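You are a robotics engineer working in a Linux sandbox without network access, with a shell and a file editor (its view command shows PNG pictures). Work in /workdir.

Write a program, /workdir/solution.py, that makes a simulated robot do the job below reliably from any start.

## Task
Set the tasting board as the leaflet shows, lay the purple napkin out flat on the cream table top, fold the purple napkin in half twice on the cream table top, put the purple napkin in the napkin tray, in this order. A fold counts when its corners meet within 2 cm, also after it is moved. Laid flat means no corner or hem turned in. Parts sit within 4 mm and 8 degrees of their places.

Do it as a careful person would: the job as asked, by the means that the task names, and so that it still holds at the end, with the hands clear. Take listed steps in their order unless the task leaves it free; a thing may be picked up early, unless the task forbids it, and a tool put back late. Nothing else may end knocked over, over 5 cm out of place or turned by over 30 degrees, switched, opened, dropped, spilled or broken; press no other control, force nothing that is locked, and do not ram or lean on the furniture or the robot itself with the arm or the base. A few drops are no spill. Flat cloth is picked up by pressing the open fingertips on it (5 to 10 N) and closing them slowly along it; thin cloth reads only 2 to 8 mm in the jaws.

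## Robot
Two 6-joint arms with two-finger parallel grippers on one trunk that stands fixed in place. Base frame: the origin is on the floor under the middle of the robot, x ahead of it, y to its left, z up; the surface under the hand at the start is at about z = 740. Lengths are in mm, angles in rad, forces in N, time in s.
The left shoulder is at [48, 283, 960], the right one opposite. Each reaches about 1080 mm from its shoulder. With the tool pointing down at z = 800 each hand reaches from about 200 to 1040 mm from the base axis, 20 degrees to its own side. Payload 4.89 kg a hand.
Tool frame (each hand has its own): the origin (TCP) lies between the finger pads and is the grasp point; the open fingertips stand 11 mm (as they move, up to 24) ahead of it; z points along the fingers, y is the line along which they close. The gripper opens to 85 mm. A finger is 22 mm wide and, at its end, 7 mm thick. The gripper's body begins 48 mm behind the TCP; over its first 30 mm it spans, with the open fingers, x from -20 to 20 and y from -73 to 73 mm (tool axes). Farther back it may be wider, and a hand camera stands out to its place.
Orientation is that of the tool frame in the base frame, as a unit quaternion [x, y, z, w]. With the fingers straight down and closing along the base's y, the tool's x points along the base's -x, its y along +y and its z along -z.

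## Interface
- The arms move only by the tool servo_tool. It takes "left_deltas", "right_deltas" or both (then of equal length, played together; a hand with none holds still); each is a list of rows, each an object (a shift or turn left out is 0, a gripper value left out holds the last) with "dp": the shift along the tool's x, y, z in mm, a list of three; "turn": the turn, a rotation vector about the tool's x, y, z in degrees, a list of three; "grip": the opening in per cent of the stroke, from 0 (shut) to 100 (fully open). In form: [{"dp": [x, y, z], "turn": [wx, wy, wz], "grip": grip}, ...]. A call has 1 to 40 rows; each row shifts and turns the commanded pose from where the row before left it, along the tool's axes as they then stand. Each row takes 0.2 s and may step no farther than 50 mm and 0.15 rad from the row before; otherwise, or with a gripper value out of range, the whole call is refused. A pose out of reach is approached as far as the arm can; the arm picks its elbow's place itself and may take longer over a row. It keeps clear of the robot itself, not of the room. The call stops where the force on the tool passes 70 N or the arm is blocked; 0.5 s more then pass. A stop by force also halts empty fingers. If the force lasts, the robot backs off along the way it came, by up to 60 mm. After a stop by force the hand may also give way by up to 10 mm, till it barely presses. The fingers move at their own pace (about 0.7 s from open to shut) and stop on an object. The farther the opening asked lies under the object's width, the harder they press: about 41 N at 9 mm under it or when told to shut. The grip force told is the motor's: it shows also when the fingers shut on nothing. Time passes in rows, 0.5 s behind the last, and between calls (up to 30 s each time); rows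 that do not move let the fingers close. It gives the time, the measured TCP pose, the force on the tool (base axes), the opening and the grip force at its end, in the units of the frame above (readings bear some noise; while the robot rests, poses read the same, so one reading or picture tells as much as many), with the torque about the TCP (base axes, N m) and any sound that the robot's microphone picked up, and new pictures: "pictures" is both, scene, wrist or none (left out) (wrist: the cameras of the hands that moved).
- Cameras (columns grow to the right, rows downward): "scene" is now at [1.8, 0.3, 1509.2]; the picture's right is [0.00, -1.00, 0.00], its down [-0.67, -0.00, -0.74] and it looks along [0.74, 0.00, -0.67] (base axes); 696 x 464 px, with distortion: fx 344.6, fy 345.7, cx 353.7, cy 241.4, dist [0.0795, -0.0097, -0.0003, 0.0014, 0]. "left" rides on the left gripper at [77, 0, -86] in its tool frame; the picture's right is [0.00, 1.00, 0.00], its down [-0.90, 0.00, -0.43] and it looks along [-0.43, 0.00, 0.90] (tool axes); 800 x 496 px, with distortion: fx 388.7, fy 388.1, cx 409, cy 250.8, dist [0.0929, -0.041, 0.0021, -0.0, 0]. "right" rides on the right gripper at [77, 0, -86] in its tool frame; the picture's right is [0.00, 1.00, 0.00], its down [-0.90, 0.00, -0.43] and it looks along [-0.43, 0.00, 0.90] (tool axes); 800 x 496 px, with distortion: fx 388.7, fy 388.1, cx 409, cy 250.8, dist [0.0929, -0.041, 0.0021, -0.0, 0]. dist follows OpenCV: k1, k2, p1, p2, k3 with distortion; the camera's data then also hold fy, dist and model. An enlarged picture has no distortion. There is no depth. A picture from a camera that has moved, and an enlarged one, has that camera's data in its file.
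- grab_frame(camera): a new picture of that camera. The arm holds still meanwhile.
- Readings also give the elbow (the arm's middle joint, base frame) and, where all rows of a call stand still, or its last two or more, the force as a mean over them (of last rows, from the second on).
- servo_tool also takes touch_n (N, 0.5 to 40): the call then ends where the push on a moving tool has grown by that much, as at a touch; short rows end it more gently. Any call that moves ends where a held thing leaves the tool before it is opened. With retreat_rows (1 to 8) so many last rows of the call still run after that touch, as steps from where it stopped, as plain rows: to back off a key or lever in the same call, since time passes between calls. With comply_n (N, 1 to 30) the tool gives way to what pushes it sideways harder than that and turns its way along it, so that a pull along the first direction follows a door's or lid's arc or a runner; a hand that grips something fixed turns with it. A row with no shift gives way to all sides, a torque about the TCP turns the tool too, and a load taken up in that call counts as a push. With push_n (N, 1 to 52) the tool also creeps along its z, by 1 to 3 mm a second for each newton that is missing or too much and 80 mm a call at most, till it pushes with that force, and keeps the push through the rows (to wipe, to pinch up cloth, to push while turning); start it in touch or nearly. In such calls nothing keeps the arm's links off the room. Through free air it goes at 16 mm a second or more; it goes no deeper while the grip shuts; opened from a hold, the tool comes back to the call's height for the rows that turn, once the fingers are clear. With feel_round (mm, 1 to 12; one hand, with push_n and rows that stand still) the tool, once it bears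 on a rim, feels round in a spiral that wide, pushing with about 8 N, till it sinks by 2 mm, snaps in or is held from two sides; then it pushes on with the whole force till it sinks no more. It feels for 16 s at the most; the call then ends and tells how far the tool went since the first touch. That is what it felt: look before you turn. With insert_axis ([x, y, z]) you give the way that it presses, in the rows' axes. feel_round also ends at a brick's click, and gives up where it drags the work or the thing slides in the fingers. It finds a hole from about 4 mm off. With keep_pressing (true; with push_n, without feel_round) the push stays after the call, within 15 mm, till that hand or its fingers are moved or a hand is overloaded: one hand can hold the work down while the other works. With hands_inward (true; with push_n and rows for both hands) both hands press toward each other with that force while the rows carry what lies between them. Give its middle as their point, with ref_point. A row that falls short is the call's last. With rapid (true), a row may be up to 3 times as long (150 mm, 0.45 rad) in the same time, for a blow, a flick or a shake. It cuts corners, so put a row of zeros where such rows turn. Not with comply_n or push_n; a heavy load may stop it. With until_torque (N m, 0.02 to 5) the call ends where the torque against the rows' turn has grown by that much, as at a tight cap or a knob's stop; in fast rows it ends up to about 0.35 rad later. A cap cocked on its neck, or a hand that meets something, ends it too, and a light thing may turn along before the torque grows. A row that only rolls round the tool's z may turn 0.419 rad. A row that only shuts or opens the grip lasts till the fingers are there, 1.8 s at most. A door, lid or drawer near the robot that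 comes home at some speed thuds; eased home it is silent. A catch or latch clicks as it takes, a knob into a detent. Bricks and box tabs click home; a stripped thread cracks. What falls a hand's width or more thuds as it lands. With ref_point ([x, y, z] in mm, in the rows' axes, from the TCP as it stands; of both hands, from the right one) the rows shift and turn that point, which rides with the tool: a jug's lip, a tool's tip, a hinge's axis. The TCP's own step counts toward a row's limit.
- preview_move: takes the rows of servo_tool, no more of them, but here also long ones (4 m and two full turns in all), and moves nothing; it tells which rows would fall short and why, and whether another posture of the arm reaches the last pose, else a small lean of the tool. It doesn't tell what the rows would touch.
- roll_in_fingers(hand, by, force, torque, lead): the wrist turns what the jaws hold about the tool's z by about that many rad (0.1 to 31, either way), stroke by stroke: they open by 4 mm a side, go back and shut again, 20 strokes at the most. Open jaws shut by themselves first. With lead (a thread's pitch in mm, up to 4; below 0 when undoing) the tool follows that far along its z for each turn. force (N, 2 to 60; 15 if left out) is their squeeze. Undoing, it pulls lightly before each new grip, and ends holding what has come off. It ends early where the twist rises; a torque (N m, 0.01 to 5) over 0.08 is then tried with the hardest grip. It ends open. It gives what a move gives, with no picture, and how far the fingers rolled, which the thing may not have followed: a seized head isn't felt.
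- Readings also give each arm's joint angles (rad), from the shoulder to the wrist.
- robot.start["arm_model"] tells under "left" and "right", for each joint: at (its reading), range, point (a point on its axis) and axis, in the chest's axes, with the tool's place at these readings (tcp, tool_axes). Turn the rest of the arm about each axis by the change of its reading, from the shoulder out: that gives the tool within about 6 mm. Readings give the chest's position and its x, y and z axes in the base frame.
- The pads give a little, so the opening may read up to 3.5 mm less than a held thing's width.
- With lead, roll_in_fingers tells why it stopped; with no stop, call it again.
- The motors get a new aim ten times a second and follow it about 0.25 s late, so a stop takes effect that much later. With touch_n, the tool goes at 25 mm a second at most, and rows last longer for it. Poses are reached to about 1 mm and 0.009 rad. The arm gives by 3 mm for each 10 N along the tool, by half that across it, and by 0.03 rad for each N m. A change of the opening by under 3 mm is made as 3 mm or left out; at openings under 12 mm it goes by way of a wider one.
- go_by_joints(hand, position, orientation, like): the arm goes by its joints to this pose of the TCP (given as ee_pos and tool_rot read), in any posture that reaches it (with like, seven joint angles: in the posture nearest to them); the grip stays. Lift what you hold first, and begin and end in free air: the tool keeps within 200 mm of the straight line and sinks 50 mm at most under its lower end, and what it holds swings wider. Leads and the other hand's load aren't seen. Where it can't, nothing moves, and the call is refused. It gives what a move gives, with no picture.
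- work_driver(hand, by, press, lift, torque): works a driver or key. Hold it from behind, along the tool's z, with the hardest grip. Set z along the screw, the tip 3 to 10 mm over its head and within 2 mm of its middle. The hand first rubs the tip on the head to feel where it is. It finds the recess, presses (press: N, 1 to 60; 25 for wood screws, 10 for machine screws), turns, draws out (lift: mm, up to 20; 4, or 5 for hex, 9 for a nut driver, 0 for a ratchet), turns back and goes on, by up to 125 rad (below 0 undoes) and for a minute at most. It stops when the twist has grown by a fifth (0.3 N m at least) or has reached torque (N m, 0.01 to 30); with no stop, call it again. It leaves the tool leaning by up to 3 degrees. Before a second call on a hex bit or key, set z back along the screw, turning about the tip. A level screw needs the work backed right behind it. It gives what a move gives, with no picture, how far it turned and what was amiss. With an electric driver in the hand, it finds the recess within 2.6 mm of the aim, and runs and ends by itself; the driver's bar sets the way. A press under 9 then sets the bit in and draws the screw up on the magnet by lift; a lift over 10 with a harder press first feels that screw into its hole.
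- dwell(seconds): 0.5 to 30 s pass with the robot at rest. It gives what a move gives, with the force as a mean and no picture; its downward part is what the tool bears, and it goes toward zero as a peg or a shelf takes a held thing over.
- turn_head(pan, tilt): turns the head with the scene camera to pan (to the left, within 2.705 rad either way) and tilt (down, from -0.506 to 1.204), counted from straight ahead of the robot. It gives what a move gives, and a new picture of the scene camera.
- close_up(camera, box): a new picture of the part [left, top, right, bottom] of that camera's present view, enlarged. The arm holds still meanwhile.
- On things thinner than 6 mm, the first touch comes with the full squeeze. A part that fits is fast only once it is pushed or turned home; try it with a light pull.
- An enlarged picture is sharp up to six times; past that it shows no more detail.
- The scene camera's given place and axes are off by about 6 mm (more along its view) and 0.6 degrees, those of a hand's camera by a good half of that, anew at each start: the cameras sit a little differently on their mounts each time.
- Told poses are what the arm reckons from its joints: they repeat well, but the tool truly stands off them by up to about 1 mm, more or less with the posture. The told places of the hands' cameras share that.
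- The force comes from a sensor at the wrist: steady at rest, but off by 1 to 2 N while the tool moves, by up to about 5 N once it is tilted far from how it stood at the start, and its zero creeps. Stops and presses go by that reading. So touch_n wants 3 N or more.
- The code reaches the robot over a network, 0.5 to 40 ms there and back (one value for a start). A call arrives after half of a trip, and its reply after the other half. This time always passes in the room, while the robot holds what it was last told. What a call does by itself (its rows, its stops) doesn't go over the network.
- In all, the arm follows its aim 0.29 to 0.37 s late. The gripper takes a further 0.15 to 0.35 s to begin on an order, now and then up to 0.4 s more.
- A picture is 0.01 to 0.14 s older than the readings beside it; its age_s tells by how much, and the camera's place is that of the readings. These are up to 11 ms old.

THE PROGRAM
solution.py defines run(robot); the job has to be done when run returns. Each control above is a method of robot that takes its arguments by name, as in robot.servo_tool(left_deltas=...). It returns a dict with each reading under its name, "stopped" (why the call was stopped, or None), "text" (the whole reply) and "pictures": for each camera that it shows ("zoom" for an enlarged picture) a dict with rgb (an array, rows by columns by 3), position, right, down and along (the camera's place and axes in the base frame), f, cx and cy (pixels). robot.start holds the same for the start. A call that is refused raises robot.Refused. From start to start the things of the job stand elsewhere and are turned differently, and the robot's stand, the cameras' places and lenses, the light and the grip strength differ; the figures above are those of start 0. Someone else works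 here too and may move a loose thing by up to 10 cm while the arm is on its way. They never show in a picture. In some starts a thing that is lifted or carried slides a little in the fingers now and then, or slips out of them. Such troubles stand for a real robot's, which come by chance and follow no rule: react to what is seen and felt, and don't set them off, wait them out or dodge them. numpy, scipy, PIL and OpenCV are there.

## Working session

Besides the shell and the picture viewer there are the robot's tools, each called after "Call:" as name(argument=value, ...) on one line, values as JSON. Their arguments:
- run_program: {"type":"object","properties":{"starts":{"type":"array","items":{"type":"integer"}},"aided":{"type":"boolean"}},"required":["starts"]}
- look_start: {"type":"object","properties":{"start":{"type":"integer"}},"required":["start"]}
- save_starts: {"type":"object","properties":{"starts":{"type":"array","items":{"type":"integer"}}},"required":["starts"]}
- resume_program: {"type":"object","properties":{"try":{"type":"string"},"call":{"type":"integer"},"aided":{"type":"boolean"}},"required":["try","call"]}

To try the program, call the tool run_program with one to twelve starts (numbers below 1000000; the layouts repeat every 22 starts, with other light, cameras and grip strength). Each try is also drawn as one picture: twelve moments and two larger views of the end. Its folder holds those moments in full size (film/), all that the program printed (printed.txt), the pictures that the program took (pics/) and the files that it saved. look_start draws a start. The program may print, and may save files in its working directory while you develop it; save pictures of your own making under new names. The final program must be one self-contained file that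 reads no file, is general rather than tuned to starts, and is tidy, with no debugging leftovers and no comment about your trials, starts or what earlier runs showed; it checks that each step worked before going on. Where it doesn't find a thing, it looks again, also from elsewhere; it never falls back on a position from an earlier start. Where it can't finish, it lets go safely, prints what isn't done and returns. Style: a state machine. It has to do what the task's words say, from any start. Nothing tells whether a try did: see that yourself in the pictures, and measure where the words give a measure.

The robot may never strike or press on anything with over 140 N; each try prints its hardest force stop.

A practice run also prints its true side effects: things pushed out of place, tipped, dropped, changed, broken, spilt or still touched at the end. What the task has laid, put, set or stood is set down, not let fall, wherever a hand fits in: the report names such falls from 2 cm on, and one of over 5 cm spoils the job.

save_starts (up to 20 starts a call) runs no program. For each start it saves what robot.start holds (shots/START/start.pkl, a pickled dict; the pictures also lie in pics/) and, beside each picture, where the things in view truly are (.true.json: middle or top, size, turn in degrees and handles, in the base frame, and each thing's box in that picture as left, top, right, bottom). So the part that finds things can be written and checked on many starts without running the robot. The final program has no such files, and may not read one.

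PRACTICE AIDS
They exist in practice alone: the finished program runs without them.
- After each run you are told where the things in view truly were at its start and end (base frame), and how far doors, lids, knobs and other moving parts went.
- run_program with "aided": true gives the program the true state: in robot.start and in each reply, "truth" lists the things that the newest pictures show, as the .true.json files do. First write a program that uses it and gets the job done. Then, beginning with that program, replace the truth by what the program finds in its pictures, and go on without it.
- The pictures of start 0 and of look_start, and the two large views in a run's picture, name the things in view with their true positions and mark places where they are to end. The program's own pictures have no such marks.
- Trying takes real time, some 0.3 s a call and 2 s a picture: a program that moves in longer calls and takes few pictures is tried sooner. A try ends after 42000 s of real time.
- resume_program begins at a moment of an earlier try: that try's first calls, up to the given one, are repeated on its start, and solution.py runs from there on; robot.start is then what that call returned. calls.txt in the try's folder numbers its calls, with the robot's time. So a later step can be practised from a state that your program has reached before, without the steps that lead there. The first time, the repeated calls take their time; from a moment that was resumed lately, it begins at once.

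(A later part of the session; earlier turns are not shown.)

```bash
cd /workdir/runs; for s in 47 24; do echo == $s; awk '/STATE turn_strip/{p=1} p' 024_start$s/log.txt | cut -c1-230 | head -90; done
```

```text
== 47
STATE turn_strip
 #259 t465.1 w1685 l[781.6, 86.9, 796.0] F[-0.6, 0.0, -0.4] w70.6 g0 r[778.9, -103.3, 795.4] F[0.7, 0.1, 0.7] w70.6 g0 
 #260 t466.3 w1690 l[782.2, 88.0, 766.3] F[-0.9, -0.5, -0.1] w70.6 g0 r[780.6, -102.0, 765.8] F[0.3, 0.3, 0.9] w70.6 g0 
 #261 t467.7 w1702 l[783.3, 88.0, 757.8] F[-1.0, 1.1, 12.1] w71.3 g4 r[780.8, -102.1, 756.9] F[-1.0, -0.4, 9.3] w70.9 g3 push_n 
 #262 t472.1 w1757 l[828.7, -4.8, 757.3] F[-0.3, 2.2, 10.2] w71.3 g4 r[639.1, -5.4, 756.9] F[1.4, -1.8, 7.9] w70.9 g2 push_n 
 #263 t473.1 w1766 l[827.5, -5.5, 791.9] F[-0.3, -0.4, -0.7] w70.6 g0 r[638.3, -5.5, 792.2] F[0.1, 0.3, -0.3] w70.6 g0 stopped in row 3 (right hand): the held thing left the tool; the comma
 #264 t474.6 w1769 l[827.2, -5.3, 851.9] F[-0.1, -0.1, -0.6] w70.6 g0 r[638.2, -5.6, 851.9] F[0.3, 0.3, -0.2] w70.6 g0 
 #265 t475.8 w1771 l[826.4, -5.2, 937.2] F[-0.6, -0.1, -0.6] w85.3 g0 r[638.1, -5.8, 964.8] F[0.4, 0.4, -0.5] w85.3 g0  left hand out of reach, approached as far as the arm can: row 3 (row 3: the arm would meet the other arm; shor
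 #266 t476.6 w1775 l[826.4, -5.4, 937.5] F[-0.6, 0.3, -0.6] w85.3 g0 pictures 
   NAP look [[874, -73, 741], [592, -70, 744], [588, -77, 741], [877, -71, 741]] 0.5 751.0
TURNED [293.7 286.9] [141.4 141.5] 1.23 5.99
STATE fold_again
EDGE [-39.4  -7.8] -2.62
 #267 t479.1 w1780 l[827.3, -0.0, 796.2] F[-0.1, -0.6, 0.3] w70.6 g0 r[637.5, -2.7, 795.5] F[0.4, 0.3, 0.2] w70.6 g0 
 #268 t480.4 w1785 l[827.2, -0.5, 765.4] F[-0.1, -0.6, -0.2] w70.6 g0 r[637.6, -3.6, 766.3] F[0.2, 0.6, 0.3] w70.6 g0 
 #269 t481.8 w1797 l[828.2, -0.9, 757.9] F[-2.3, 0.3, 9.4] w70.9 g3 r[637.8, -3.0, 756.9] F[-1.1, -0.5, 9.8] w70.9 g3 push_n 
 #270 t483.4 w1816 l[787.2, -12.8, 757.7] F[2.0, 0.5, 8.9] w70.9 g3 r[597.5, -6.9, 756.8] F[2.1, 0.9, 8.4] w70.9 g3 push_n 
 #271 t484.8 w1827 l[785.7, -13.1, 815.1] F[0.2, -0.8, -0.4] w70.6 g0 r[596.4, -7.2, 815.2] F[0.3, 0.4, -0.2] w70.6 g0 
 #272 t491.0 w1841 l[653.9, -5.5, 1122.7] F[-0.1, 0.2, 0.0] w85.3 g0 r[558.5, -470.0, 1022.9] F[0.2, 0.3, 0.0] w85.3 g0 
 #273 t491.9 w1844 l[654.0, -5.4, 1122.5] F[-0.1, -0.1, -0.2] w85.3 g0 pictures 
   NAP look [[832, -87, 741], [549, -72, 736], [549, -78, 724], [834, -86, 741]] 0.5 751.0
EDGE [0.6 2. ] 0.87
 #274 t497.6 w1854 l[546.8, 53.9, 879.9] F[-0.3, -0.1, 0.4] w42.5 g0 r[545.3, -62.5, 880.9] F[-0.9, 0.3, 1.5] w42.5 g0 
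 #275 t499.0 w1857 l[506.5, 52.8, 788.5] F[-0.7, 0.4, 0.8] w42.5 g0 r[506.7, -63.3, 778.0] F[-0.7, -0.2, 1.6] w42.5 g0  left hand out of reach, approached as far as the arm can: row 4 (row 4: the arm would meet the other arm; shor
 #276 t499.8 w1859 l[506.3, 52.6, 788.6] F[-0.8, 0.2, 0.5] w42.5 g0 r[510.7, -63.4, 774.9] F[-0.5, 0.4, 1.6] w42.5 g0  left hand out of reach, approached as far as the arm can: row 1 (row 1: the arm would meet the other arm; short
 #277 t501.2 w1862 l[508.3, 52.6, 786.9] F[-0.6, 0.1, 0.4] w33.5 g0 r[513.6, -63.4, 772.6] F[-1.2, -0.1, 1.4] w33.5 g0  left hand out of reach, approached as far as the arm can: row 1 (row 1: the arm would meet the other arm; shor
 #278 t502.6 w1867 l[509.1, 52.6, 785.8] F[-0.7, 0.0, 0.4] w22.3 g0 r[516.8, -63.7, 770.5] F[-1.2, 0.0, 1.7] w22.3 g0  left hand out of reach, approached as far as the arm can: row 1 (row 1: the arm would meet the other arm; short
 #279 t505.3 w1882 l[537.6, 53.8, 763.6] F[-0.6, 0.3, 0.3] w14.4 g0 r[547.8, -62.4, 754.8] F[-0.5, 0.6, 1.9] w14.4 g0 
 #280 t507.3 w1898 l[545.7, 53.5, 754.3] F[-0.8, 0.5, 0.2] w0.0 g31 r[545.4, -62.4, 754.7] F[-0.7, 0.2, 1.9] w0.0 g36 
 #281 grab_frame scene
   NAP scooped [[832, -87, 741], [551, -71, 727], [555, -77, 716], [834, -86, 741]] 0.49 751.0
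 #282 t512.8 w1919 l[558.6, 470.2, 1023.4] F[-0.9, -1.0, -0.5] w0.0 g32 r[557.4, -471.3, 1022.2] F[0.4, 0.1, 0.6] w0.0 g36 
END 1919.4
== 24
STATE turn_strip
 #278 t525.4 w1990 l[779.4, 207.2, 796.0] F[0.0, -1.2, 0.1] w69.8 g0 r[783.3, 15.1, 794.2] F[-0.6, -0.7, -0.6] w69.8 g0 
 #279 t526.7 w1995 l[779.6, 206.1, 766.2] F[0.5, -0.7, -0.7] w69.8 g0 r[779.1, 15.6, 765.7] F[-0.6, -0.1, 0.5] w69.8 g0 
 #280 t528.1 w2009 l[780.5, 205.9, 757.4] F[-2.0, 0.1, 11.6] w72.2 g4 r[779.8, 15.6, 757.0] F[-1.7, -1.8, 10.4] w72.2 g4 push_n 
 #281 t532.9 w2073 l[835.2, 127.5, 757.7] F[0.4, 1.0, 5.3] w71.4 g2 r[643.1, 110.0, 757.2] F[-0.2, -0.2, 3.6] w71.4 g1 push_n stopped in row 21 (right hand): the arm was blocked (hand on the other
 #282 t533.5 w2078 l[834.3, 126.8, 758.4] F[0.9, -1.3, 0.2] w69.8 g0 r[643.1, 109.7, 757.9] F[-0.2, -0.8, 0.8] w70.6 g0 stopped in row 1 (left hand): the arm was blocked (arm near the other 
 #283 t535.0 w2084 l[834.4, 126.5, 818.2] F[-0.1, -0.5, -0.8] w69.8 g0 r[643.2, 109.9, 818.3] F[-0.2, -0.8, -0.4] w69.8 g0 
 #284 t541.2 w2096 l[656.8, 114.4, 1124.5] F[0.4, -0.4, -0.9] w84.6 g0 r[559.6, -470.1, 1023.2] F[0.0, -0.6, -0.2] w85.0 g0 
 #285 t542.1 w2100 l[656.9, 114.5, 1124.5] F[0.2, -0.6, -1.0] w84.6 g0 pictures 
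   NAP look [[888, 72, 756], [603, 37, 742], [601, 35, 741], [886, 65, 741]] 0.49 756.0
TURNED [297.3 287.9] [141.7 143.8] 2.71 4.56
STATE fold_again
EDGE [-46.5  -4.3] -5.17
 #286 t547.9 w2109 l[837.1, 131.5, 893.5] F[-0.2, 0.2, -0.9] w69.8 g0 r[645.9, 99.4, 894.7] F[-0.5, -0.4, -0.6] w69.8 g0  right hand out of reach, approached as far as the arm can: row 23 (row 23: the arm would meet the other arm;
 #287 t549.7 w2113 l[837.3, 130.4, 832.9] F[0.0, -0.8, -0.9] w69.8 g0 r[647.0, 105.7, 824.7] F[-0.3, -0.9, 0.1] w69.8 g0  left hand out of reach, approached as far as the arm can: row 6 (row 6: the arm would meet the other arm; sh
 #288 t551.2 w2116 l[837.2, 130.2, 816.6] F[0.5, -0.5, -0.2] w69.8 g0 r[647.0, 105.4, 809.5] F[-0.5, -0.7, -0.5] w69.8 g0 push_n 
 #289 t553.0 w2119 l[791.9, 123.0, 793.6] F[0.6, -0.3, -1.0] w69.8 g0 r[599.2, 114.8, 786.5] F[-0.1, -1.0, 0.1] w69.8 g0 push_n 
 #290 t554.5 w2122 l[792.0, 122.7, 856.2] F[-0.4, -0.3, -0.9] w69.8 g0 r[598.7, 114.8, 848.7] F[-0.4, -0.6, -0.5] w69.8 g0 
 #291 t556.0 w2125 l[788.9, 117.6, 962.3] F[0.8, -0.5, 0.3] w84.6 g0 r[596.6, 109.5, 960.0] F[-0.2, -0.7, 0.0] w85.0 g0 stopped in row 5 (right hand): the arm was blocked (hand on the other 
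 #292 t556.9 w2129 l[788.9, 117.7, 962.4] F[0.4, -0.2, -0.1] w84.6 g0 pictures 
   NAP look [[888, 72, 756], [603, 37, 742], [601, 35, 741], [886, 65, 741]] 0.49 756.0
EDGE [-44.4  -5.6] -6.1
 #293 t558.3 w2132 l[789.5, 116.7, 963.1] F[1.3, -0.4, 0.1] w69.8 g0 r[596.6, 110.5, 960.3] F[-0.4, -0.1, 0.2] w70.6 g0 stopped in row 3 (left hand): the arm was blocked (forearm on the othe
 #294 t562.4 w2141 l[834.1, 130.5, 764.6] F[0.0, -0.8, 0.0] w69.8 g0 r[645.9, 109.1, 764.6] F[-0.5, -1.0, 0.1] w69.8 g0 
 #295 t563.8 w2153 l[834.8, 130.7, 757.1] F[-1.2, -0.8, 11.9] w72.2 g3 r[646.3, 109.7, 756.9] F[-2.3, -0.7, 10.3] w72.2 g3 push_n 
 #296 t565.7 w2174 l[792.6, 120.4, 757.5] F[2.1, -0.5, 8.2] w71.8 g3 r[600.3, 113.8, 756.9] F[2.1, -1.3, 7.4] w71.8 g2 push_n 
 #297 t566.7 w2181 l[791.0, 118.8, 794.9] F[0.0, -0.8, 0.1] w69.8 g0 r[598.3, 113.5, 795.0] F[-0.2, -0.6, -0.2] w70.6 g0 stopped in row 3 (right hand): the held thing left the tool; the comma
 #298 t568.2 w2184 l[790.7, 118.6, 854.8] F[-0.7, -1.1, -1.4] w69.8 g0 r[598.3, 113.2, 855.3] F[0.0, -0.8, -0.3] w69.8 g0 
 #299 t569.1 w2186 l[790.7, 118.8, 867.5] F[0.6, -0.2, 0.1] w84.6 g0 r[598.0, 112.9, 867.0] F[-0.5, -0.8, 0.3] w85.0 g0 stopped in row 3 (left hand): the arm was blocked (arm near the other 
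 #300 t570.0 w2189 l[790.9, 118.8, 866.8] F[0.4, -0.6, -0.5] w84.6 g0 pictures 
   NAP look [[840, 58, 756], [553, 46, 735], [552, 45, 733], [837, 51, 741]] 0.49 756.0
EDGE [-0.7 -1.5] -0.95
 #301 t571.8 w2192 l[785.9, 119.4, 893.6] F[0.1, -1.1, -0.5] w42.1 g0 r[594.9, 109.9, 894.0] F[-0.3, -0.4, -0.4] w42.5 g0  left hand out of reach, approached as far as the arm can: row 2 (row 2: the arm would meet the other arm; s
 #302 t572.8 w2195 l[767.3, 123.2, 888.8] F[0.3, -0.6, -0.2] w42.1 g0 r[585.6, 104.5, 885.5] F[-0.5, 0.2, -0.5] w42.5 g0  left hand out of reach, approached as far as the arm can: row 2 (row 2: the arm would meet the other arm; sh
 #303 t582.2 w2228 l[560.6, 176.8, 750.5] F[-5.7, 1.3, -0.9] w44.9 g2 r[554.8, 57.3, 740.7] F[-1.2, 1.3, -2.0] w42.5 g0 
 #304 t583.0 w2236 l[557.2, 178.3, 747.3] F[-0.8, 0.6, -2.6] w41.3 g0 r[554.9, 55.6, 736.5] F[-1.4, 1.3, -1.9] w42.5 g0 
 #305 t584.1 w2244 l[553.6, 171.9, 744.3] F[-0.4, 1.4, -1.6] w33.9 g0 r[553.1, 56.2, 745.4] F[-1.4, 1.2, -2.9] w32.4 g0 
 #306 t585.1 w2251 l[549.9, 171.8, 750.6] F[-1.4, 1.1, -2.4] w22.6 g0 r[550.2, 55.9, 750.4] F[-1.2, 1.0, -2.7] w22.2 g0 
 #307 t586.9 w2262 l[548.8, 172.0, 755.9] F[-0.7, 0.1, -1.9] w14.0 g0 r[548.3, 56.6, 756.0] F[-1.4, 1.2, -2.5] w14.4 g0 
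 #308 t588.5 w2277 l[546.7, 172.0, 753.8] F[-1.5, 0.9, -2.2] w0.0 g17 r[546.7, 55.7, 754.0] F[-1.6, 1.2, -2.1] w2.3 g4 
 #309 grab_frame scene
   NAP scooped [[804, 69, 756], [568, 41, 718], [569, 40, 699], [802, 66, 741]] 0.43 756.0
 #310 t589.4 w2288 r[546.7, 55.7, 756.2] F[-1.2, 1.3, -2.4] w2.3 g5 touch_n 
 #311 t590.9 w2301 r[546.7, 55.7, 756.3] F[-1.3, 1.1, -2.3] w22.2 g0 
 #312 t592.3 w2314 r[546.9, 55.4, 805.6] F[-1.5, 1.0, -3.1] w22.2 g0 
 #313 t597.8 w2337 l[560.1, 471.4, 1023.5] F[0.6, -1.0, -0.6] w0.0 g17 r[557.3, -469.6, 1022.8] F[-0.2, -0.6, -0.3] w22.2 g0 
END 2337.29
```

```bash
cd /workdir/runs; for d in 024_*; do echo == $d; awk '/^STATE/{s=$2} /other|blocked/{c[s]++} END{for(k in c) printf "%s:%d ",k,c[k]; print ""}' $d/log.txt; done; grep -h -o "blocked ([^)]*" 024_*/log.txt | sort | uniq -c; cat 024_start24/printed.txt; grep -h "blocked" 024_start24/calls.txt | head
```

```text
== 024_start0

== 024_start142
fold_again:17 turn_strip:2 
== 024_start168
fold_again:2 
== 024_start191

== 024_start221
fold_again:4 
== 024_start24
fold_again:7 turn_strip:2 
== 024_start271
lay_out:1 
== 024_start31
fold_again:3 
== 024_start41
fold_again:4 
== 024_start47
fold_again:4 turn_strip:1 
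== 024_start70

== 024_start94
fold_again:2 turn_strip:1 
      5 blocked (arm near the other 
      1 blocked (arm near the other  left hand out of reach, approached as far as the arm can: row 2 (row 2: the arm would meet the other arm; short by 12.0 mm and 0.087 rad
      1 blocked (arm near the other  left hand out of reach, approached as far as the arm can: row 2 (row 2: the arm would meet the other arm; short by 16.0 mm and 0.017 rad
      1 blocked (arm near the other  left hand out of reach, approached as far as the arm can: row 3 (row 3: the arm would meet the other arm; short by 10.0 mm and 0.0 rad
      2 blocked (arm near the other  left hand out of reach, approached as far as the arm can: row 4 (row 4: the arm would meet the other arm; short by 12.0 mm and 0.0 rad
      1 blocked (arm near the other  left hand out of reach, approached as far as the arm can: row 5 (row 5: the arm would meet the other arm; short by 22.0 mm and 0.0 rad
      3 blocked (forearm on the othe
      1 blocked (forearm on the othe left hand out of reach, approached as far as the arm can: row 5 (row 5: the arm would meet the other arm; short by 6.0 mm and 0.087 rad
      1 blocked (hand on the other
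      1 blocked (hand on the other 
      1 blocked (upper arm on the o
16 9 20 4 0
Stopped: the second fold has failed
Not done: fold the napkin twice; put the napkin in the tray
```

```bash
cd /workdir/runs; for s in 31 142 168 41 ; do echo == $s; awk '/STATE make_room/{p=1} p' 024_start$s/log.txt | grep -v "^ #" | cut -c1-170 ; done
```

```text
== 31
STATE make_room
LANE -15 [  0. -20.   0.]
holder Fit(pose=array([ 851.6, -296.3,  -90.8]), support=np.float64(0.974025974025974), count=np.int64(154))
holder Fit(pose=array([ 851.3, -317.4,  -91. ]), support=np.float64(0.9738562091503268), count=np.int64(153))
STATE make_room
LANE -15 [0. 0. 0.]
FRONT 569.65
STATE inspect
   NAP look [[842, 32, 741], [804, -56, 741], [675, -64, 741], [722, 136, 741]] 0.33 801.0
SHEET [166.1 198.4] [106.5 184.2] 23.78 41.95 hem [720.  133.6] [673.8 -61.5] 271
STATE straighten_hem
STATE inspect
   NAP look [[841, 33, 744], [817, -54, 741], [601, -151, 741], [593, 138, 741]] 0.53 778.0
SHEET [263.9 258.4] [ 74.3 299.8] 16.37 22.41 hem [593.3 135.7] [ 602.6 -150.2] 292
STATE lay_out
   NAP scooped [[825, 56, 745], [783, -85, 741], [554, -154, 750], [552, 130, 751]] 0.64 773.0
   NAP lay [[542, 134, 604], [522, -139, 603], [524, -154, 895], [525, 129, 897]] 0.09 901.0
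   NAP lay [[583, 151, 741], [574, -140, 741], [855, -153, 761], [855, 129, 765]] 0.96 768.0
STATE inspect
   NAP look [[588, 152, 741], [577, -139, 741], [866, -158, 741], [879, 131, 741]] 0.98 744.0
SHEET [290.7 294.7] [287.9 290.4] 5.6 6.6 hem [587.9 149.1] [ 577.7 -137.5] 289
STATE fold_once
EDGE [-33.7 -11.1] 3.45
   NAP look [[552, 132, 723], [556, -158, 729], [840, -161, 741], [836, 129, 741]] 0.95 745.0
EDGE [1.1 0.1] 0.28
   NAP scooped [[543, 121, 756], [552, -157, 751], [840, -161, 741], [835, 130, 741]] 0.97 756.0
   NAP over [[825, 116, 772], [823, -161, 765], [850, -160, 741], [840, 129, 741]] 0.5 772.0
   NAP look [[849, 120, 741], [846, -162, 742], [853, -160, 741], [843, 129, 741]] 0.5 753.0
STRIP [142.7 143.2] [289.5 295.9] 5.2 7.41
STATE turn_strip
   NAP look [[877, -86, 742], [589, -79, 742], [590, -86, 741], [881, -81, 741]] 0.5 753.0
TURNED [297.3 291.1] [139.9 144.1] 3.33 5.11
STATE fold_again
EDGE [-38.4  -2.8] -0.86
   NAP look [[836, -91, 742], [549, -77, 732], [551, -85, 729], [840, -86, 741]] 0.51 750.0
EDGE [ 1.9 -2. ] 0.11
   NAP scooped [[834, -92, 742], [549, -77, 748], [568, -81, 737], [839, -88, 741]] 0.49 754.0
END 2314.05
== 142
STATE make_room
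LANE 135 [  0. -70.   0.]
holder Fit(pose=array([ 830.9, -100.8, -101.5]), support=np.float64(0.974025974025974), count=np.int64(154))
holder Fit(pose=array([ 833.7, -173.3, -101.5]), support=np.float64(0.9805194805194806), count=np.int64(154))
STATE make_room
LANE 135 [0. 0. 0.]
FRONT 569.22
STATE inspect
   NAP look [[829, 178, 742], [781, 100, 741], [634, 57, 748], [749, 230, 741]] 0.31 793.0
SHEET [192.6 205.5] [176.  162.1] 31.5 62.88 hem [759.5 226.5] [634.2  57.3] 273
STATE straighten_hem
STATE inspect
   NAP look [[837, 174, 741], [782, 101, 741], [598, 13, 741], [585, 259, 741]] 0.52 784.0
SHEET [251.8 215.4] [164.1 272.9] 26.65 27.35 hem [586.1 258.5] [598.5  13.1] 251
STATE straighten_hem
STATE inspect
   NAP look [[836, 174, 741], [782, 101, 741], [594, 6, 741], [585, 256, 741]] 0.56 786.0
SHEET [252.1 214.2] [167.1 282.3] 22.6 21.41 hem [586.5 256.5] [594.1   6. ] 255
STATE straighten_hem
STATE inspect
   NAP look [[836, 174, 741], [782, 101, 741], [594, 1, 741], [582, 243, 741]] 0.57 785.0
SHEET [254.8 213.8] [167.9 278.4] 22.38 15.63 hem [593.1 262.7] [594.3   1.2] 268
STATE lay_out
   NAP scooped [[815, 205, 741], [780, 93, 741], [548, 8, 752], [560, 249, 747]] 0.65 784.0
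   NAP lay [[469, 263, 619], [509, 22, 609], [524, 8, 898], [523, 248, 885]] 0.09 900.0
   NAP lay [[601, 303, 741], [586, 13, 746], [851, 9, 764], [853, 250, 754]] 0.84 771.0
STATE inspect
   NAP look [[597, 301, 741], [591, 13, 746], [878, 5, 741], [873, 284, 741]] 0.98 753.0
SHEET [290.2 288.6] [291.  288.4] 11.86 7.83 hem [597.8 298.4] [591.9  11.1] 290
STATE lay_out
   NAP scooped [[549, 276, 753], [551, -4, 751], [838, -7, 741], [832, 276, 741]] 0.96 753.0
   NAP lay [[524, 276, 899], [523, -3, 897], [524, -10, 604], [522, 273, 610]] 0.11 899.0
   NAP lay [[853, 275, 769], [853, -4, 765], [585, -15, 741], [586, 271, 751]] 0.94 769.0
STATE inspect
   NAP look [[881, 280, 741], [880, -6, 741], [588, -14, 741], [592, 272, 751]] 0.98 751.0
SHEET [288.9 296.1] [286.2 295.2] 7.27 4.74 hem [585.4 266.1] [588.1 -13.4] 281
STATE fold_once
EDGE [-38.9   4.7] -0.29
   NAP look [[844, 285, 741], [839, -5, 741], [551, -7, 729], [551, 277, 743]] 0.99 745.0
EDGE [-1.   0.6] 0.93
   NAP scooped [[843, 286, 741], [839, -5, 741], [549, -5, 752], [559, 271, 748]] 1.0 753.0
   NAP over [[853, 285, 741], [842, -6, 741], [824, -2, 766], [827, 271, 753]] 0.5 766.0
   NAP look [[861, 286, 741], [844, -6, 741], [844, -6, 742], [849, 276, 742]] 0.51 752.0
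STRIP [145.3 147.4] [292.8 297.2] 5.42 3.66
STATE turn_strip
   NAP look [[885, 67, 741], [590, 63, 741], [590, 63, 742], [873, 79, 742]] 0.51 752.0
TURNED [296.4 295.3] [145.3 144.7] 5.03 2.49
STATE fold_again
EDGE [-35.4   0.4] -1.49
   NAP look [[885, 67, 741], [590, 63, 741], [590, 63, 742], [873, 79, 742]] 0.51 752.0
EDGE [-38.4  -2.2] -2.06
   NAP look [[885, 67, 741], [590, 63, 741], [590, 63, 742], [873, 79, 742]] 0.51 752.0
EDGE [-38.2  -2.9] -2.14
   NAP look [[885, 67, 741], [590, 63, 741], [590, 63, 742], [873, 79, 742]] 0.51 752.0
EDGE [-36.5  -0.3] -1.72
   NAP look [[885, 67, 741], [590, 63, 741], [590, 63, 742], [873, 79, 742]] 0.51 752.0
EDGE [-36.3  -0.4] -1.67
   NAP look [[885, 67, 741], [590, 63, 741], [590, 63, 742], [873, 79, 742]] 0.51 752.0
END 2374.18
== 168
STATE make_room
LANE -5 [0. 0. 0.]
FRONT 568.9
STATE inspect
   NAP look [[819, 75, 742], [795, -12, 741], [583, 0, 742], [756, 127, 748]] 0.31 792.0
SHEET [214.3 245.1] [104.7 126.4] 27.1 33.37 hem [760.5 139.2] [584.    3.3] 271
STATE straighten_hem
STATE inspect
   NAP look [[688, 183, 741], [815, 18, 741], [590, -137, 741], [604, 127, 741]] 0.51 784.0
SHEET [ 75.3 291.5] [226.1 287.4] 20.29 19.82 hem [604.1 140.3] [ 590.4 -134.4] 278
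STATE straighten_hem
STATE inspect
   NAP look [[673, 190, 741], [817, 25, 741], [590, -145, 741], [597, 124, 741]] 0.55 783.0
SHEET [119.1 297.8] [234.4 233.8] 15.09 24.25 hem [596.4 137.3] [ 590.6 -142. ] 282
STATE lay_out
   NAP scooped [[636, 189, 741], [780, 29, 741], [553, -143, 750], [555, 142, 743]] 0.56 783.0
   NAP lay [[568, 183, 817], [528, -24, 629], [523, -142, 895], [523, 143, 887]] 0.16 900.0
   NAP lay [[795, 203, 741], [603, -19, 741], [854, -144, 761], [850, 142, 759]] 0.67 775.0
STATE inspect
   NAP look [[797, 203, 741], [607, -19, 741], [870, -146, 741], [875, 142, 750]] 0.7 776.0
SHEET [116.3 297.9] [269.9 292.4] 7.96 15.65 hem [796.3 202.2] [608.4 -16.7] 293
STATE straighten_hem
STATE inspect
   NAP look [[596, 142, 741], [594, -154, 741], [882, -158, 741], [850, 131, 750]] 0.91 763.0
SHEET [251.5 289.6] [295.2 294.9] 4.39 18.67 hem [597.1 141.8] [ 594.4 -150.6] 294
STATE lay_out
   NAP scooped [[551, 138, 751], [552, -151, 751], [839, -162, 741], [837, 127, 750]] 0.94 752.0
   NAP lay [[524, 139, 895], [524, -151, 898], [517, -164, 602], [533, 125, 601]] 0.09 899.0
   NAP lay [[855, 138, 762], [854, -149, 766], [583, -170, 744], [571, 126, 741]] 0.97 766.0
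STATE inspect
   NAP look [[873, 140, 741], [883, -152, 741], [589, -171, 744], [577, 126, 741]] 1.0 745.0
SHEET [293.8 294.2] [292.8 295.5] 3.32 3.97 hem [578.1 125. ] [ 589.7 -169.4] 297
STATE fold_once
EDGE [-35.7  12.1] -1.89
   NAP look [[843, 148, 741], [842, -146, 741], [550, -153, 732], [553, 142, 726]] 0.99 745.0
EDGE [-0.  -1.1] 0.27
   NAP scooped [[843, 148, 741], [842, -146, 741], [550, -152, 753], [548, 141, 753]] 0.99 753.0
   NAP over [[874, 150, 741], [869, -143, 741], [823, -146, 767], [827, 146, 769]] 0.56 769.0
   NAP look [[876, 151, 741], [875, -143, 741], [849, -147, 742], [847, 145, 754]] 0.56 754.0
STRIP [159.  158.1] [297.  298.8] 6.28 4.29
STATE turn_strip
   NAP look [[881, -84, 741], [587, -86, 741], [582, -60, 742], [874, -56, 754]] 0.55 754.0
TURNED [298.8 298.7] [158.  159.3] 5.42 3.49
STATE fold_again
EDGE [-34.   -1.1] -0.52
   NAP look [[844, -86, 741], [552, -86, 736], [549, -60, 734], [838, -58, 754]] 0.55 754.0
EDGE [1.5 1.4] 0.38
   NAP scooped [[844, -86, 741], [553, -84, 751], [548, -57, 753], [838, -58, 754]] 0.55 754.0
END 2495.03
== 41
STATE make_room
LANE 0 [0. 0. 0.]
FRONT 567.98
STATE inspect
   NAP look [[834, 43, 741], [758, -2, 741], [656, 9, 741], [704, 153, 741]] 0.23 809.0
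SHEET [185.5 135.9] [179.2 150.1] 38.62 70.14 hem [703.4 149.6] [653.5  10.4] 168
STATE straighten_hem
STATE inspect
   NAP look [[835, 48, 741], [760, -5, 741], [599, -130, 742], [596, 156, 741]] 0.56 785.0
SHEET [257.8 240.3] [111.4 292.2] 20.03 20.95 hem [595.8 153.2] [ 597.8 -128.2] 286
STATE lay_out
   NAP scooped [[823, 76, 741], [754, -21, 741], [557, -138, 748], [546, 130, 754]] 0.63 782.0
   NAP lay [[510, 149, 614], [505, -91, 615], [523, -138, 889], [524, 129, 904]] 0.11 904.0
   NAP lay [[586, 173, 741], [576, -111, 753], [851, -138, 754], [855, 131, 771]] 0.93 771.0
STATE inspect
   NAP look [[587, 173, 741], [578, -112, 753], [862, -141, 741], [878, 141, 741]] 0.97 753.0
SHEET [290.5 296.1] [281.1 289.3] 10.27 7.65 hem [589.1 170.2] [ 578.3 -114.3] 289
STATE draw_back
STATE inspect
   NAP look [[603, 173, 741], [591, -111, 753], [876, -142, 741], [893, 139, 741]] 0.96 753.0
SHEET [289.9 295.5] [280.8 289. ] 9.45 7.92 hem [602.8 169.8] [ 589.4 -113.6] 288
STATE lay_out
   NAP scooped [[549, 142, 751], [555, -143, 754], [843, -149, 741], [835, 137, 741]] 0.95 754.0
   NAP lay [[522, 143, 897], [527, -143, 891], [522, -148, 599], [524, 134, 602]] 0.08 897.0
   NAP lay [[854, 141, 761], [860, -140, 760], [583, -166, 741], [569, 126, 743]] 0.96 766.0
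STATE inspect
   NAP look [[872, 143, 741], [877, -147, 741], [585, -163, 741], [577, 130, 742]] 0.99 745.0
SHEET [296.1 293.3] [288.1 291.9] 3.86 2.88 hem [576.8 128.5] [ 582.3 -161. ] 292
STATE fold_once
EDGE [-31.4  12.4] -1.32
   NAP look [[839, 155, 741], [839, -138, 741], [552, -146, 729], [553, 146, 726]] 0.98 745.0
EDGE [ 2.3 -3.3] -0.69
   NAP scooped [[839, 155, 741], [839, -138, 741], [550, -144, 751], [549, 143, 753]] 0.99 753.0
   NAP over [[847, 156, 741], [843, -138, 741], [824, -137, 765], [820, 148, 768]] 0.49 768.0
   NAP look [[847, 156, 741], [848, -137, 741], [847, -137, 742], [840, 150, 742]] 0.51 752.0
STRIP [145.4 144.8] [288.7 298.6] 3.25 3.43
STATE turn_strip
   NAP look [[882, -73, 741], [589, -76, 741], [589, -74, 742], [875, -66, 742]] 0.51 752.0
TURNED [297.8 289.4] [143.5 143.3] 3.14 2.67
STATE fold_again
EDGE [-37.   -1.7] -3.05
   NAP look [[840, -82, 741], [554, -68, 725], [550, -68, 729], [834, -75, 742]] 0.51 752.0
EDGE [ 0.7 -2.2] -0.66
   NAP scooped [[840, -82, 741], [555, -63, 722], [551, -61, 726], [834, -75, 742]] 0.5 758.0
END 2615.96
```

```bash
cd /workdir/runs; for s in 31 168 41 ; do echo == $s; awk '/STATE fold_again/{p=1} p' 024_start$s/log.txt | sed 's/out of reach, approached as far as the arm can//; s/ t[0-9.]* w[0-9]*//' | tail -16 | head -12| cut -c1-210; done; for s in 221 70; do echo == $s; awk '/STATE fold_again/{p=1} p' 024_start$s/log.txt | sed 's/out of reach, approached as far as the arm can//; s/ t[0-9.]* w[0-9]*//' | tail -48 | cut -c1-210; done
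```

```text
== 31
 #329 l[532.8, 44.5, 762.8] F[-1.6, 1.4, 1.0] w33.5 g0 r[550.4, -70.0, 743.9] F[1.7, -1.2, 1.0] w33.1 g0 
 #330 l[532.5, 44.8, 761.9] F[-1.6, 1.2, 0.9] w22.6 g0 r[550.4, -70.5, 745.7] F[1.7, -1.3, 0.9] w22.2 g0  left hand : row 1 (row 1: the arm would meet the other arm; short by 4.0 mm and 0.0 rad)
 #331 l[547.0, 44.9, 756.0] F[-1.8, 1.6, 0.7] w13.7 g0 r[546.4, -70.5, 754.6] F[2.1, -1.6, 0.1] w13.3 g2 
 #332 l[547.1, 44.9, 756.1] F[-1.8, 1.6, 0.8] w1.6 g22 r[545.4, -70.6, 754.8] F[2.1, -1.0, 0.4] w10.9 g22 
 #333 l[547.1, 44.9, 756.1] F[-1.8, 1.6, 0.4] w1.6 g22 r[545.4, -70.6, 754.8] F[1.9, -0.8, 0.2] w10.9 g22 
 #334 l[547.1, 44.9, 756.1] F[-1.8, 1.4, 0.5] w1.6 g22 r[545.4, -70.6, 754.8] F[1.8, -0.9, 0.3] w10.9 g21 
 #335 grab_frame scene
   NAP scooped [[834, -92, 742], [549, -77, 748], [568, -81, 737], [839, -88, 741]] 0.49 754.0
 #336 l[547.1, 44.9, 756.1] F[-1.5, 1.4, 0.8] w1.6 g22 touch_n 
 #337 l[547.2, 44.9, 756.1] F[-1.5, 1.6, 0.7] w21.4 g0 
 #338 l[546.2, 45.5, 805.5] F[-1.3, 1.7, 0.1] w21.8 g1 
 #339 r[545.7, -70.6, 755.7] F[2.3, -0.8, -0.1] w10.9 g22 touch_n 
== 168
   NAP look [[844, -86, 741], [552, -86, 736], [549, -60, 734], [838, -58, 754]] 0.55 754.0
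EDGE [1.5 1.4] 0.38
 #334 l[545.0, 57.3, 879.2] F[0.7, -5.3, 2.5] w41.9 g0 r[546.1, -69.0, 879.6] F[-0.8, -0.4, 0.4] w42.2 g0 
 #335 l[505.3, 57.1, 783.3] F[-0.2, -5.3, 2.7] w41.9 g0 r[504.5, -68.4, 778.2] F[-0.5, -0.1, 0.7] w42.2 g0  left hand : row 4 (row 4: the arm would meet the other arm; short by 16.0 mm and 0.0 rad) right hand o
 #336 l[506.5, 56.9, 782.6] F[0.1, -5.2, 2.3] w41.9 g0 r[509.2, -68.1, 774.7] F[-0.6, 0.2, 0.3] w42.2 g0  left hand : row 1 (row 1: the arm would meet the other arm; short by 4.0 mm and 0.0 rad)
 #337 l[537.1, 58.2, 755.5] F[0.1, -5.6, 2.4] w34.0 g0 r[549.9, -69.5, 745.1] F[-0.8, 0.0, 0.7] w33.7 g0 
 #338 l[547.5, 57.9, 750.3] F[-0.3, -4.9, 2.1] w22.8 g0 r[547.8, -69.5, 750.9] F[-0.5, -0.2, 0.5] w22.4 g0 
 #339 l[546.6, 57.5, 755.3] F[0.3, -5.1, 2.2] w13.9 g0 r[546.0, -68.6, 754.9] F[-0.5, -0.1, 0.3] w14.5 g0 
 #340 l[544.0, 58.8, 754.5] F[0.0, -6.2, 2.4] w0.0 g31 r[544.1, -68.7, 755.0] F[-0.1, -0.3, 2.6] w1.7 g39 
 #341 grab_frame scene
   NAP scooped [[844, -86, 741], [553, -84, 751], [548, -57, 753], [838, -58, 754]] 0.55 754.0
 #342 r[544.1, -68.7, 755.2] F[-0.1, -0.1, 2.1] w1.7 g38 touch_n 
== 41
   NAP look [[840, -82, 741], [554, -68, 725], [550, -68, 729], [834, -75, 742]] 0.51 752.0
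EDGE [ 0.7 -2.2] -0.66
 #344 l[543.8, 58.4, 879.8] F[1.3, -1.5, 1.6] w41.6 g0 r[544.7, -57.6, 880.0] F[2.9, -0.8, 2.5] w41.6 g0 
 #345 l[510.8, 58.7, 811.4] F[1.9, -1.6, 0.9] w41.6 g0 r[510.6, -57.6, 811.1] F[3.6, -0.9, 1.6] w41.6 g0 stopped in row 5 (left hand): the arm was blocked (arm near the other  left hand : row 4 (row 4: the arm 
 #346 l[535.1, 58.6, 765.5] F[1.2, -1.8, 1.8] w41.6 g0 r[537.2, -57.6, 763.1] F[3.0, -0.9, 1.8] w41.6 g0  left hand : row 10 (row 10: the arm would meet the other arm; short by 4.0 mm and 0.0 rad)
 #347 l[540.0, 58.3, 758.1] F[1.5, -1.2, 1.2] w33.5 g0 r[540.9, -57.5, 756.4] F[3.4, -0.8, 1.7] w33.5 g0 stopped in row 4 (left hand): the arm was blocked (arm near the other 
 #348 l[542.3, 58.2, 754.9] F[1.4, -1.4, 0.9] w22.7 g0 r[542.9, -57.3, 754.4] F[3.3, -0.6, 1.8] w22.7 g0 stopped in row 3 (left hand): the arm was blocked (arm near the other 
 #349 l[545.3, 58.5, 756.1] F[1.2, -1.3, 1.2] w13.5 g0 r[544.9, -57.5, 755.8] F[2.9, -0.8, 2.0] w13.5 g0 
 #350 l[543.2, 58.0, 754.2] F[0.7, -1.0, 0.9] w1.6 g34 r[544.0, -57.4, 754.6] F[3.1, -0.8, 2.1] w0.0 g27 
 #351 grab_frame scene
   NAP scooped [[840, -82, 741], [555, -63, 722], [551, -61, 726], [834, -75, 742]] 0.5 758.0
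 #352 l[542.9, 58.3, 755.3] F[0.7, -0.8, 1.1] w1.6 g34 touch_n 
== 221
 #322 l[545.2, 59.0, 754.2] F[3.1, -2.4, -0.8] w4.9 g5 r[546.2, -56.6, 754.9] F[1.0, 2.7, -1.5] w2.3 g44 
 #323 grab_frame scene
   NAP scooped [[838, -79, 741], [571, -65, 742], [542, -69, 756], [834, -71, 742]] 0.49 756.0
 #324 l[826.7, 53.0, 774.2] F[-0.6, -1.3, 3.2] w3.0 g44 r[822.7, -62.9, 777.4] F[-1.9, 0.4, 10.5] w2.3 g44 
 #325 grab_frame scene
   NAP over [[846, -78, 741], [815, -70, 752], [823, -74, 780], [842, -68, 744]] 0.26 780.0
 #326 l[834.1, 53.0, 775.0] F[-0.5, -0.7, -0.5] w22.0 g0 r[830.8, -63.6, 774.7] F[-0.1, -0.3, -0.1] w22.4 g0 
 #327 l[846.3, 54.3, 849.3] F[-0.1, -1.3, -0.6] w22.0 g0 r[842.9, -64.1, 852.0] F[-0.2, 0.2, -0.9] w22.4 g0 
 #328 l[654.1, -0.4, 1122.8] F[0.4, -0.4, -0.5] w85.1 g0 r[557.8, -468.7, 1022.4] F[0.0, 0.6, -0.8] w85.1 g0 
 #329 l[654.0, -0.3, 1123.0] F[0.8, -0.5, -0.4] w85.1 g0 pictures 
   NAP look [[850, -77, 741], [834, -73, 760], [860, -75, 747], [846, -69, 742]] 0.26 762.0
QUARTER [133.4 147.8] [147.  146.7] 3.25 7.55
STATE stow
EDGE [-169.     5.3] -1.47
 #330 l[782.7, -5.2, 796.4] F[0.6, -1.0, 0.2] w70.3 g0 
 #331 l[781.7, -5.3, 766.0] F[0.4, -0.7, 0.4] w70.3 g0 
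 #332 l[782.2, -5.9, 758.9] F[-2.0, -0.3, 11.6] w71.1 g4 push_n 
 #333 l[611.7, 0.3, 758.7] F[3.0, -1.3, 8.6] w71.1 g2 push_n 
 #334 l[610.6, 0.2, 801.3] F[0.8, -1.2, -1.0] w70.3 g0 stopped in row 4 (left hand): the held thing left the tool; the comman
 #335 l[610.4, 0.3, 861.1] F[0.8, -0.8, -0.7] w70.3 g0 
 #336 l[655.4, 0.2, 1124.4] F[0.3, -0.5, -1.0] w85.1 g0 r[559.6, -469.6, 1023.9] F[-0.5, 0.5, -0.7] w85.1 g0 
 #337 l[655.4, 0.1, 1124.3] F[0.3, -0.7, -0.8] w85.1 g0 pictures 
   NAP look [[677, -74, 741], [661, -69, 759], [687, -73, 747], [674, -66, 742]] 0.24 763.0
EDGE [ 4.6 -2.5] -2.06
 #338 l[610.0, -1.7, 795.7] F[0.5, -0.9, -0.2] w70.3 g0 
 #339 l[608.1, -0.6, 765.9] F[0.5, -0.6, -0.2] w70.3 g0 
 #340 l[608.4, -0.9, 758.6] F[-1.8, -0.3, 11.9] w71.4 g5 push_n 
 #341 l[614.3, -4.3, 758.9] F[-1.7, 0.3, 8.1] w71.1 g2 push_n 
 #342 l[614.1, -4.2, 798.1] F[0.5, -0.8, -0.7] w70.3 g0 stopped in row 3 (left hand): the held thing left the tool; the comman
 #343 l[614.2, -4.0, 857.7] F[0.7, -0.9, -0.9] w70.3 g0 
 #344 l[655.0, 1.0, 1124.1] F[0.7, -1.0, -0.9] w85.1 g0 r[559.6, -469.5, 1023.9] F[-0.2, 0.5, -0.9] w85.1 g0 
 #345 l[655.0, 0.9, 1123.8] F[0.6, -1.2, -0.7] w85.1 g0 pictures 
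   NAP look [[681, -79, 741], [665, -74, 760], [691, -79, 747], [678, -71, 742]] 0.25 762.0
EDGE [-1.6  1.2] -0.33
 #346 l[549.4, -2.5, 887.0] F[4.0, -2.4, -0.4] w57.4 g0 
 #347 l[545.1, -1.9, 744.0] F[3.5, -2.9, -0.8] w57.4 g0 
 #348 l[556.9, -1.7, 743.8] F[3.7, -2.8, -0.9] w57.4 g0 
 #349 l[554.5, -1.8, 752.5] F[4.4, -2.4, -1.4] w48.3 g0 
 #350 l[552.9, -1.6, 756.8] F[4.0, -2.4, -1.1] w37.2 g0 
 #351 l[550.7, -2.0, 762.4] F[4.2, -2.6, -1.1] w29.3 g0 
 #352 l[546.0, -1.1, 753.9] F[4.7, -2.5, 0.4] w12.5 g44 
 #353 l[546.0, -1.1, 753.9] F[4.5, -2.6, 0.3] w12.5 g44 
 #354 l[546.0, -1.1, 753.9] F[4.9, -2.7, 0.5] w12.5 g44 
 #355 l[545.9, -1.2, 755.9] F[4.7, -2.8, -0.2] w12.5 g44 touch_n 
 #356 l[545.9, -1.2, 755.9] F[4.4, -2.8, -0.6] w32.3 g0 
 #357 l[545.6, -0.9, 806.0] F[4.4, -2.4, -1.2] w32.3 g0 
 #358 l[560.9, 470.1, 1023.2] F[0.8, -1.5, -0.7] w32.3 g0 
END 2963.61
== 70
 #298 l[654.1, -69.6, 1124.1] F[0.4, -0.2, 0.0] w84.9 g0 r[559.6, -470.5, 1023.4] F[-0.4, 0.6, -0.6] w85.1 g0 
 #299 l[654.3, -69.6, 1124.0] F[0.3, -0.2, 0.2] w84.9 g0 pictures 
   NAP look [[832, -143, 741], [549, -131, 733], [551, -144, 730], [840, -136, 741]] 0.51 755.0
EDGE [0.8 0.5] -0.32
 #300 l[547.6, -14.0, 878.6] F[-3.6, -1.3, 0.1] w42.1 g0 r[548.1, -129.8, 878.4] F[-1.7, -1.5, 0.0] w42.1 g0 
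 #301 l[541.0, -13.5, 736.8] F[-4.5, -0.9, -0.7] w42.1 g0 r[541.0, -129.3, 737.1] F[-1.9, -1.1, -0.4] w42.1 g0 
 #302 l[552.9, -12.7, 737.0] F[-4.2, 0.0, -0.7] w42.1 g0 r[553.3, -129.7, 737.0] F[-2.2, -0.9, -0.1] w42.1 g0 
 #303 l[551.4, -13.2, 746.0] F[-4.1, -0.3, -1.4] w34.0 g0 r[551.3, -129.3, 745.9] F[-1.8, -0.9, -1.0] w34.0 g0 
 #304 l[549.3, -13.6, 749.9] F[-3.5, -0.4, -1.3] w22.1 g0 r[548.4, -129.3, 749.8] F[-1.8, -1.0, -0.4] w22.8 g0 
 #305 l[546.5, -13.5, 755.5] F[-3.9, -0.6, -1.3] w12.0 g0 r[547.5, -128.9, 755.9] F[-1.6, -1.0, -0.6] w14.0 g0 
 #306 l[545.6, -13.4, 754.5] F[-3.7, -0.3, -0.6] w2.1 g21 r[545.2, -129.8, 754.5] F[-1.1, -0.7, 2.8] w2.1 g20 
 #307 grab_frame scene
   NAP scooped [[832, -143, 741], [549, -132, 753], [550, -144, 752], [840, -136, 741]] 0.51 755.0
 #308 l[826.3, -9.7, 773.5] F[0.2, -0.2, 0.1] w2.1 g20 r[824.7, -126.0, 772.7] F[-0.2, 0.8, 0.1] w2.1 g20 
 #309 grab_frame scene
   NAP over [[838, -141, 743], [824, -128, 768], [823, -140, 768], [841, -137, 741]] 0.26 771.0
 #310 l[833.1, -8.9, 775.6] F[-0.4, -0.8, 0.4] w22.1 g0 r[832.3, -125.7, 774.1] F[-0.1, 0.0, -0.8] w22.1 g0 
 #311 l[845.5, -8.7, 848.9] F[-0.1, 0.0, 0.2] w22.1 g0 r[847.0, -126.5, 848.0] F[0.0, 0.3, -0.8] w22.1 g0 
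 #312 l[654.7, -69.8, 1123.2] F[0.5, -0.6, -0.4] w85.1 g0 r[560.9, -470.5, 1025.3] F[0.0, 0.5, -0.4] w84.9 g0 
 #313 l[654.6, -69.8, 1123.5] F[0.2, -0.7, -0.5] w85.1 g0 pictures 
   NAP look [[839, -141, 743], [845, -130, 743], [845, -141, 744], [842, -137, 741]] 0.26 756.0
QUARTER [145.9 141. ] [145.3 149.9] 3.21 2.38
STATE stow
EDGE [-162.4   -8.5] 0.14
 #314 l[774.6, -63.8, 795.2] F[-0.2, -0.5, 0.3] w70.4 g0 
 #315 l[775.8, -64.0, 765.9] F[-0.5, -0.3, 0.3] w70.4 g0 
 #316 l[776.9, -65.2, 757.9] F[-1.0, -0.7, 10.4] w71.3 g2 push_n 
 #317 l[612.6, -73.0, 758.0] F[2.6, -0.1, 9.4] w70.8 g3 push_n 
 #318 l[610.2, -71.5, 795.4] F[0.2, -0.3, -0.2] w69.2 g0 stopped in row 3 (left hand): the held thing left the tool; the comman
 #319 l[609.9, -71.7, 855.3] F[-0.3, -0.1, -0.2] w69.2 g0 
 #320 l[655.1, -69.6, 1123.8] F[-0.7, 0.1, -0.1] w85.1 g0 r[560.2, -470.1, 1024.2] F[0.2, 0.6, -0.3] w84.9 g0 
 #321 l[655.0, -69.6, 1123.6] F[-0.6, 0.2, -0.4] w85.1 g0 pictures 
   NAP look [[676, -149, 743], [682, -138, 743], [681, -149, 744], [679, -145, 741]] 0.25 756.0
EDGE [ 1.6 -0.3] -0.97
 #322 l[549.1, -70.1, 886.7] F[-3.4, -0.9, -0.7] w57.3 g0 
 #323 l[544.5, -71.0, 743.8] F[-4.8, -0.1, -0.8] w57.3 g0 
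 #324 l[556.3, -71.4, 744.1] F[-4.4, -0.2, -0.7] w57.3 g0 
 #325 l[555.3, -71.4, 752.1] F[-3.4, -0.3, -1.3] w49.2 g0 
 #326 l[551.5, -70.8, 757.0] F[-3.5, -0.8, -1.1] w37.3 g0 
 #327 l[550.8, -70.6, 762.1] F[-3.8, -0.2, -2.2] w29.2 g0 
 #328 l[544.7, -70.9, 755.1] F[-2.9, -0.4, -0.4] w13.1 g21 
 #329 l[544.7, -70.9, 755.1] F[-2.9, -0.6, -0.5] w13.1 g21 
 #330 l[544.7, -70.9, 755.1] F[-3.2, -0.3, -0.5] w13.1 g21 
 #331 l[544.7, -70.9, 755.1] F[-3.1, -0.5, -0.4] w13.1 g20 touch_n 
 #332 l[544.7, -71.0, 755.7] F[-3.2, -0.5, -0.5] w33.1 g0 
 #333 l[544.7, -70.8, 805.2] F[-3.8, 0.3, -2.2] w33.1 g0 
 #334 l[559.6, 469.0, 1026.3] F[0.1, -0.8, -0.2] w33.1 g0 
END 2674.17
```

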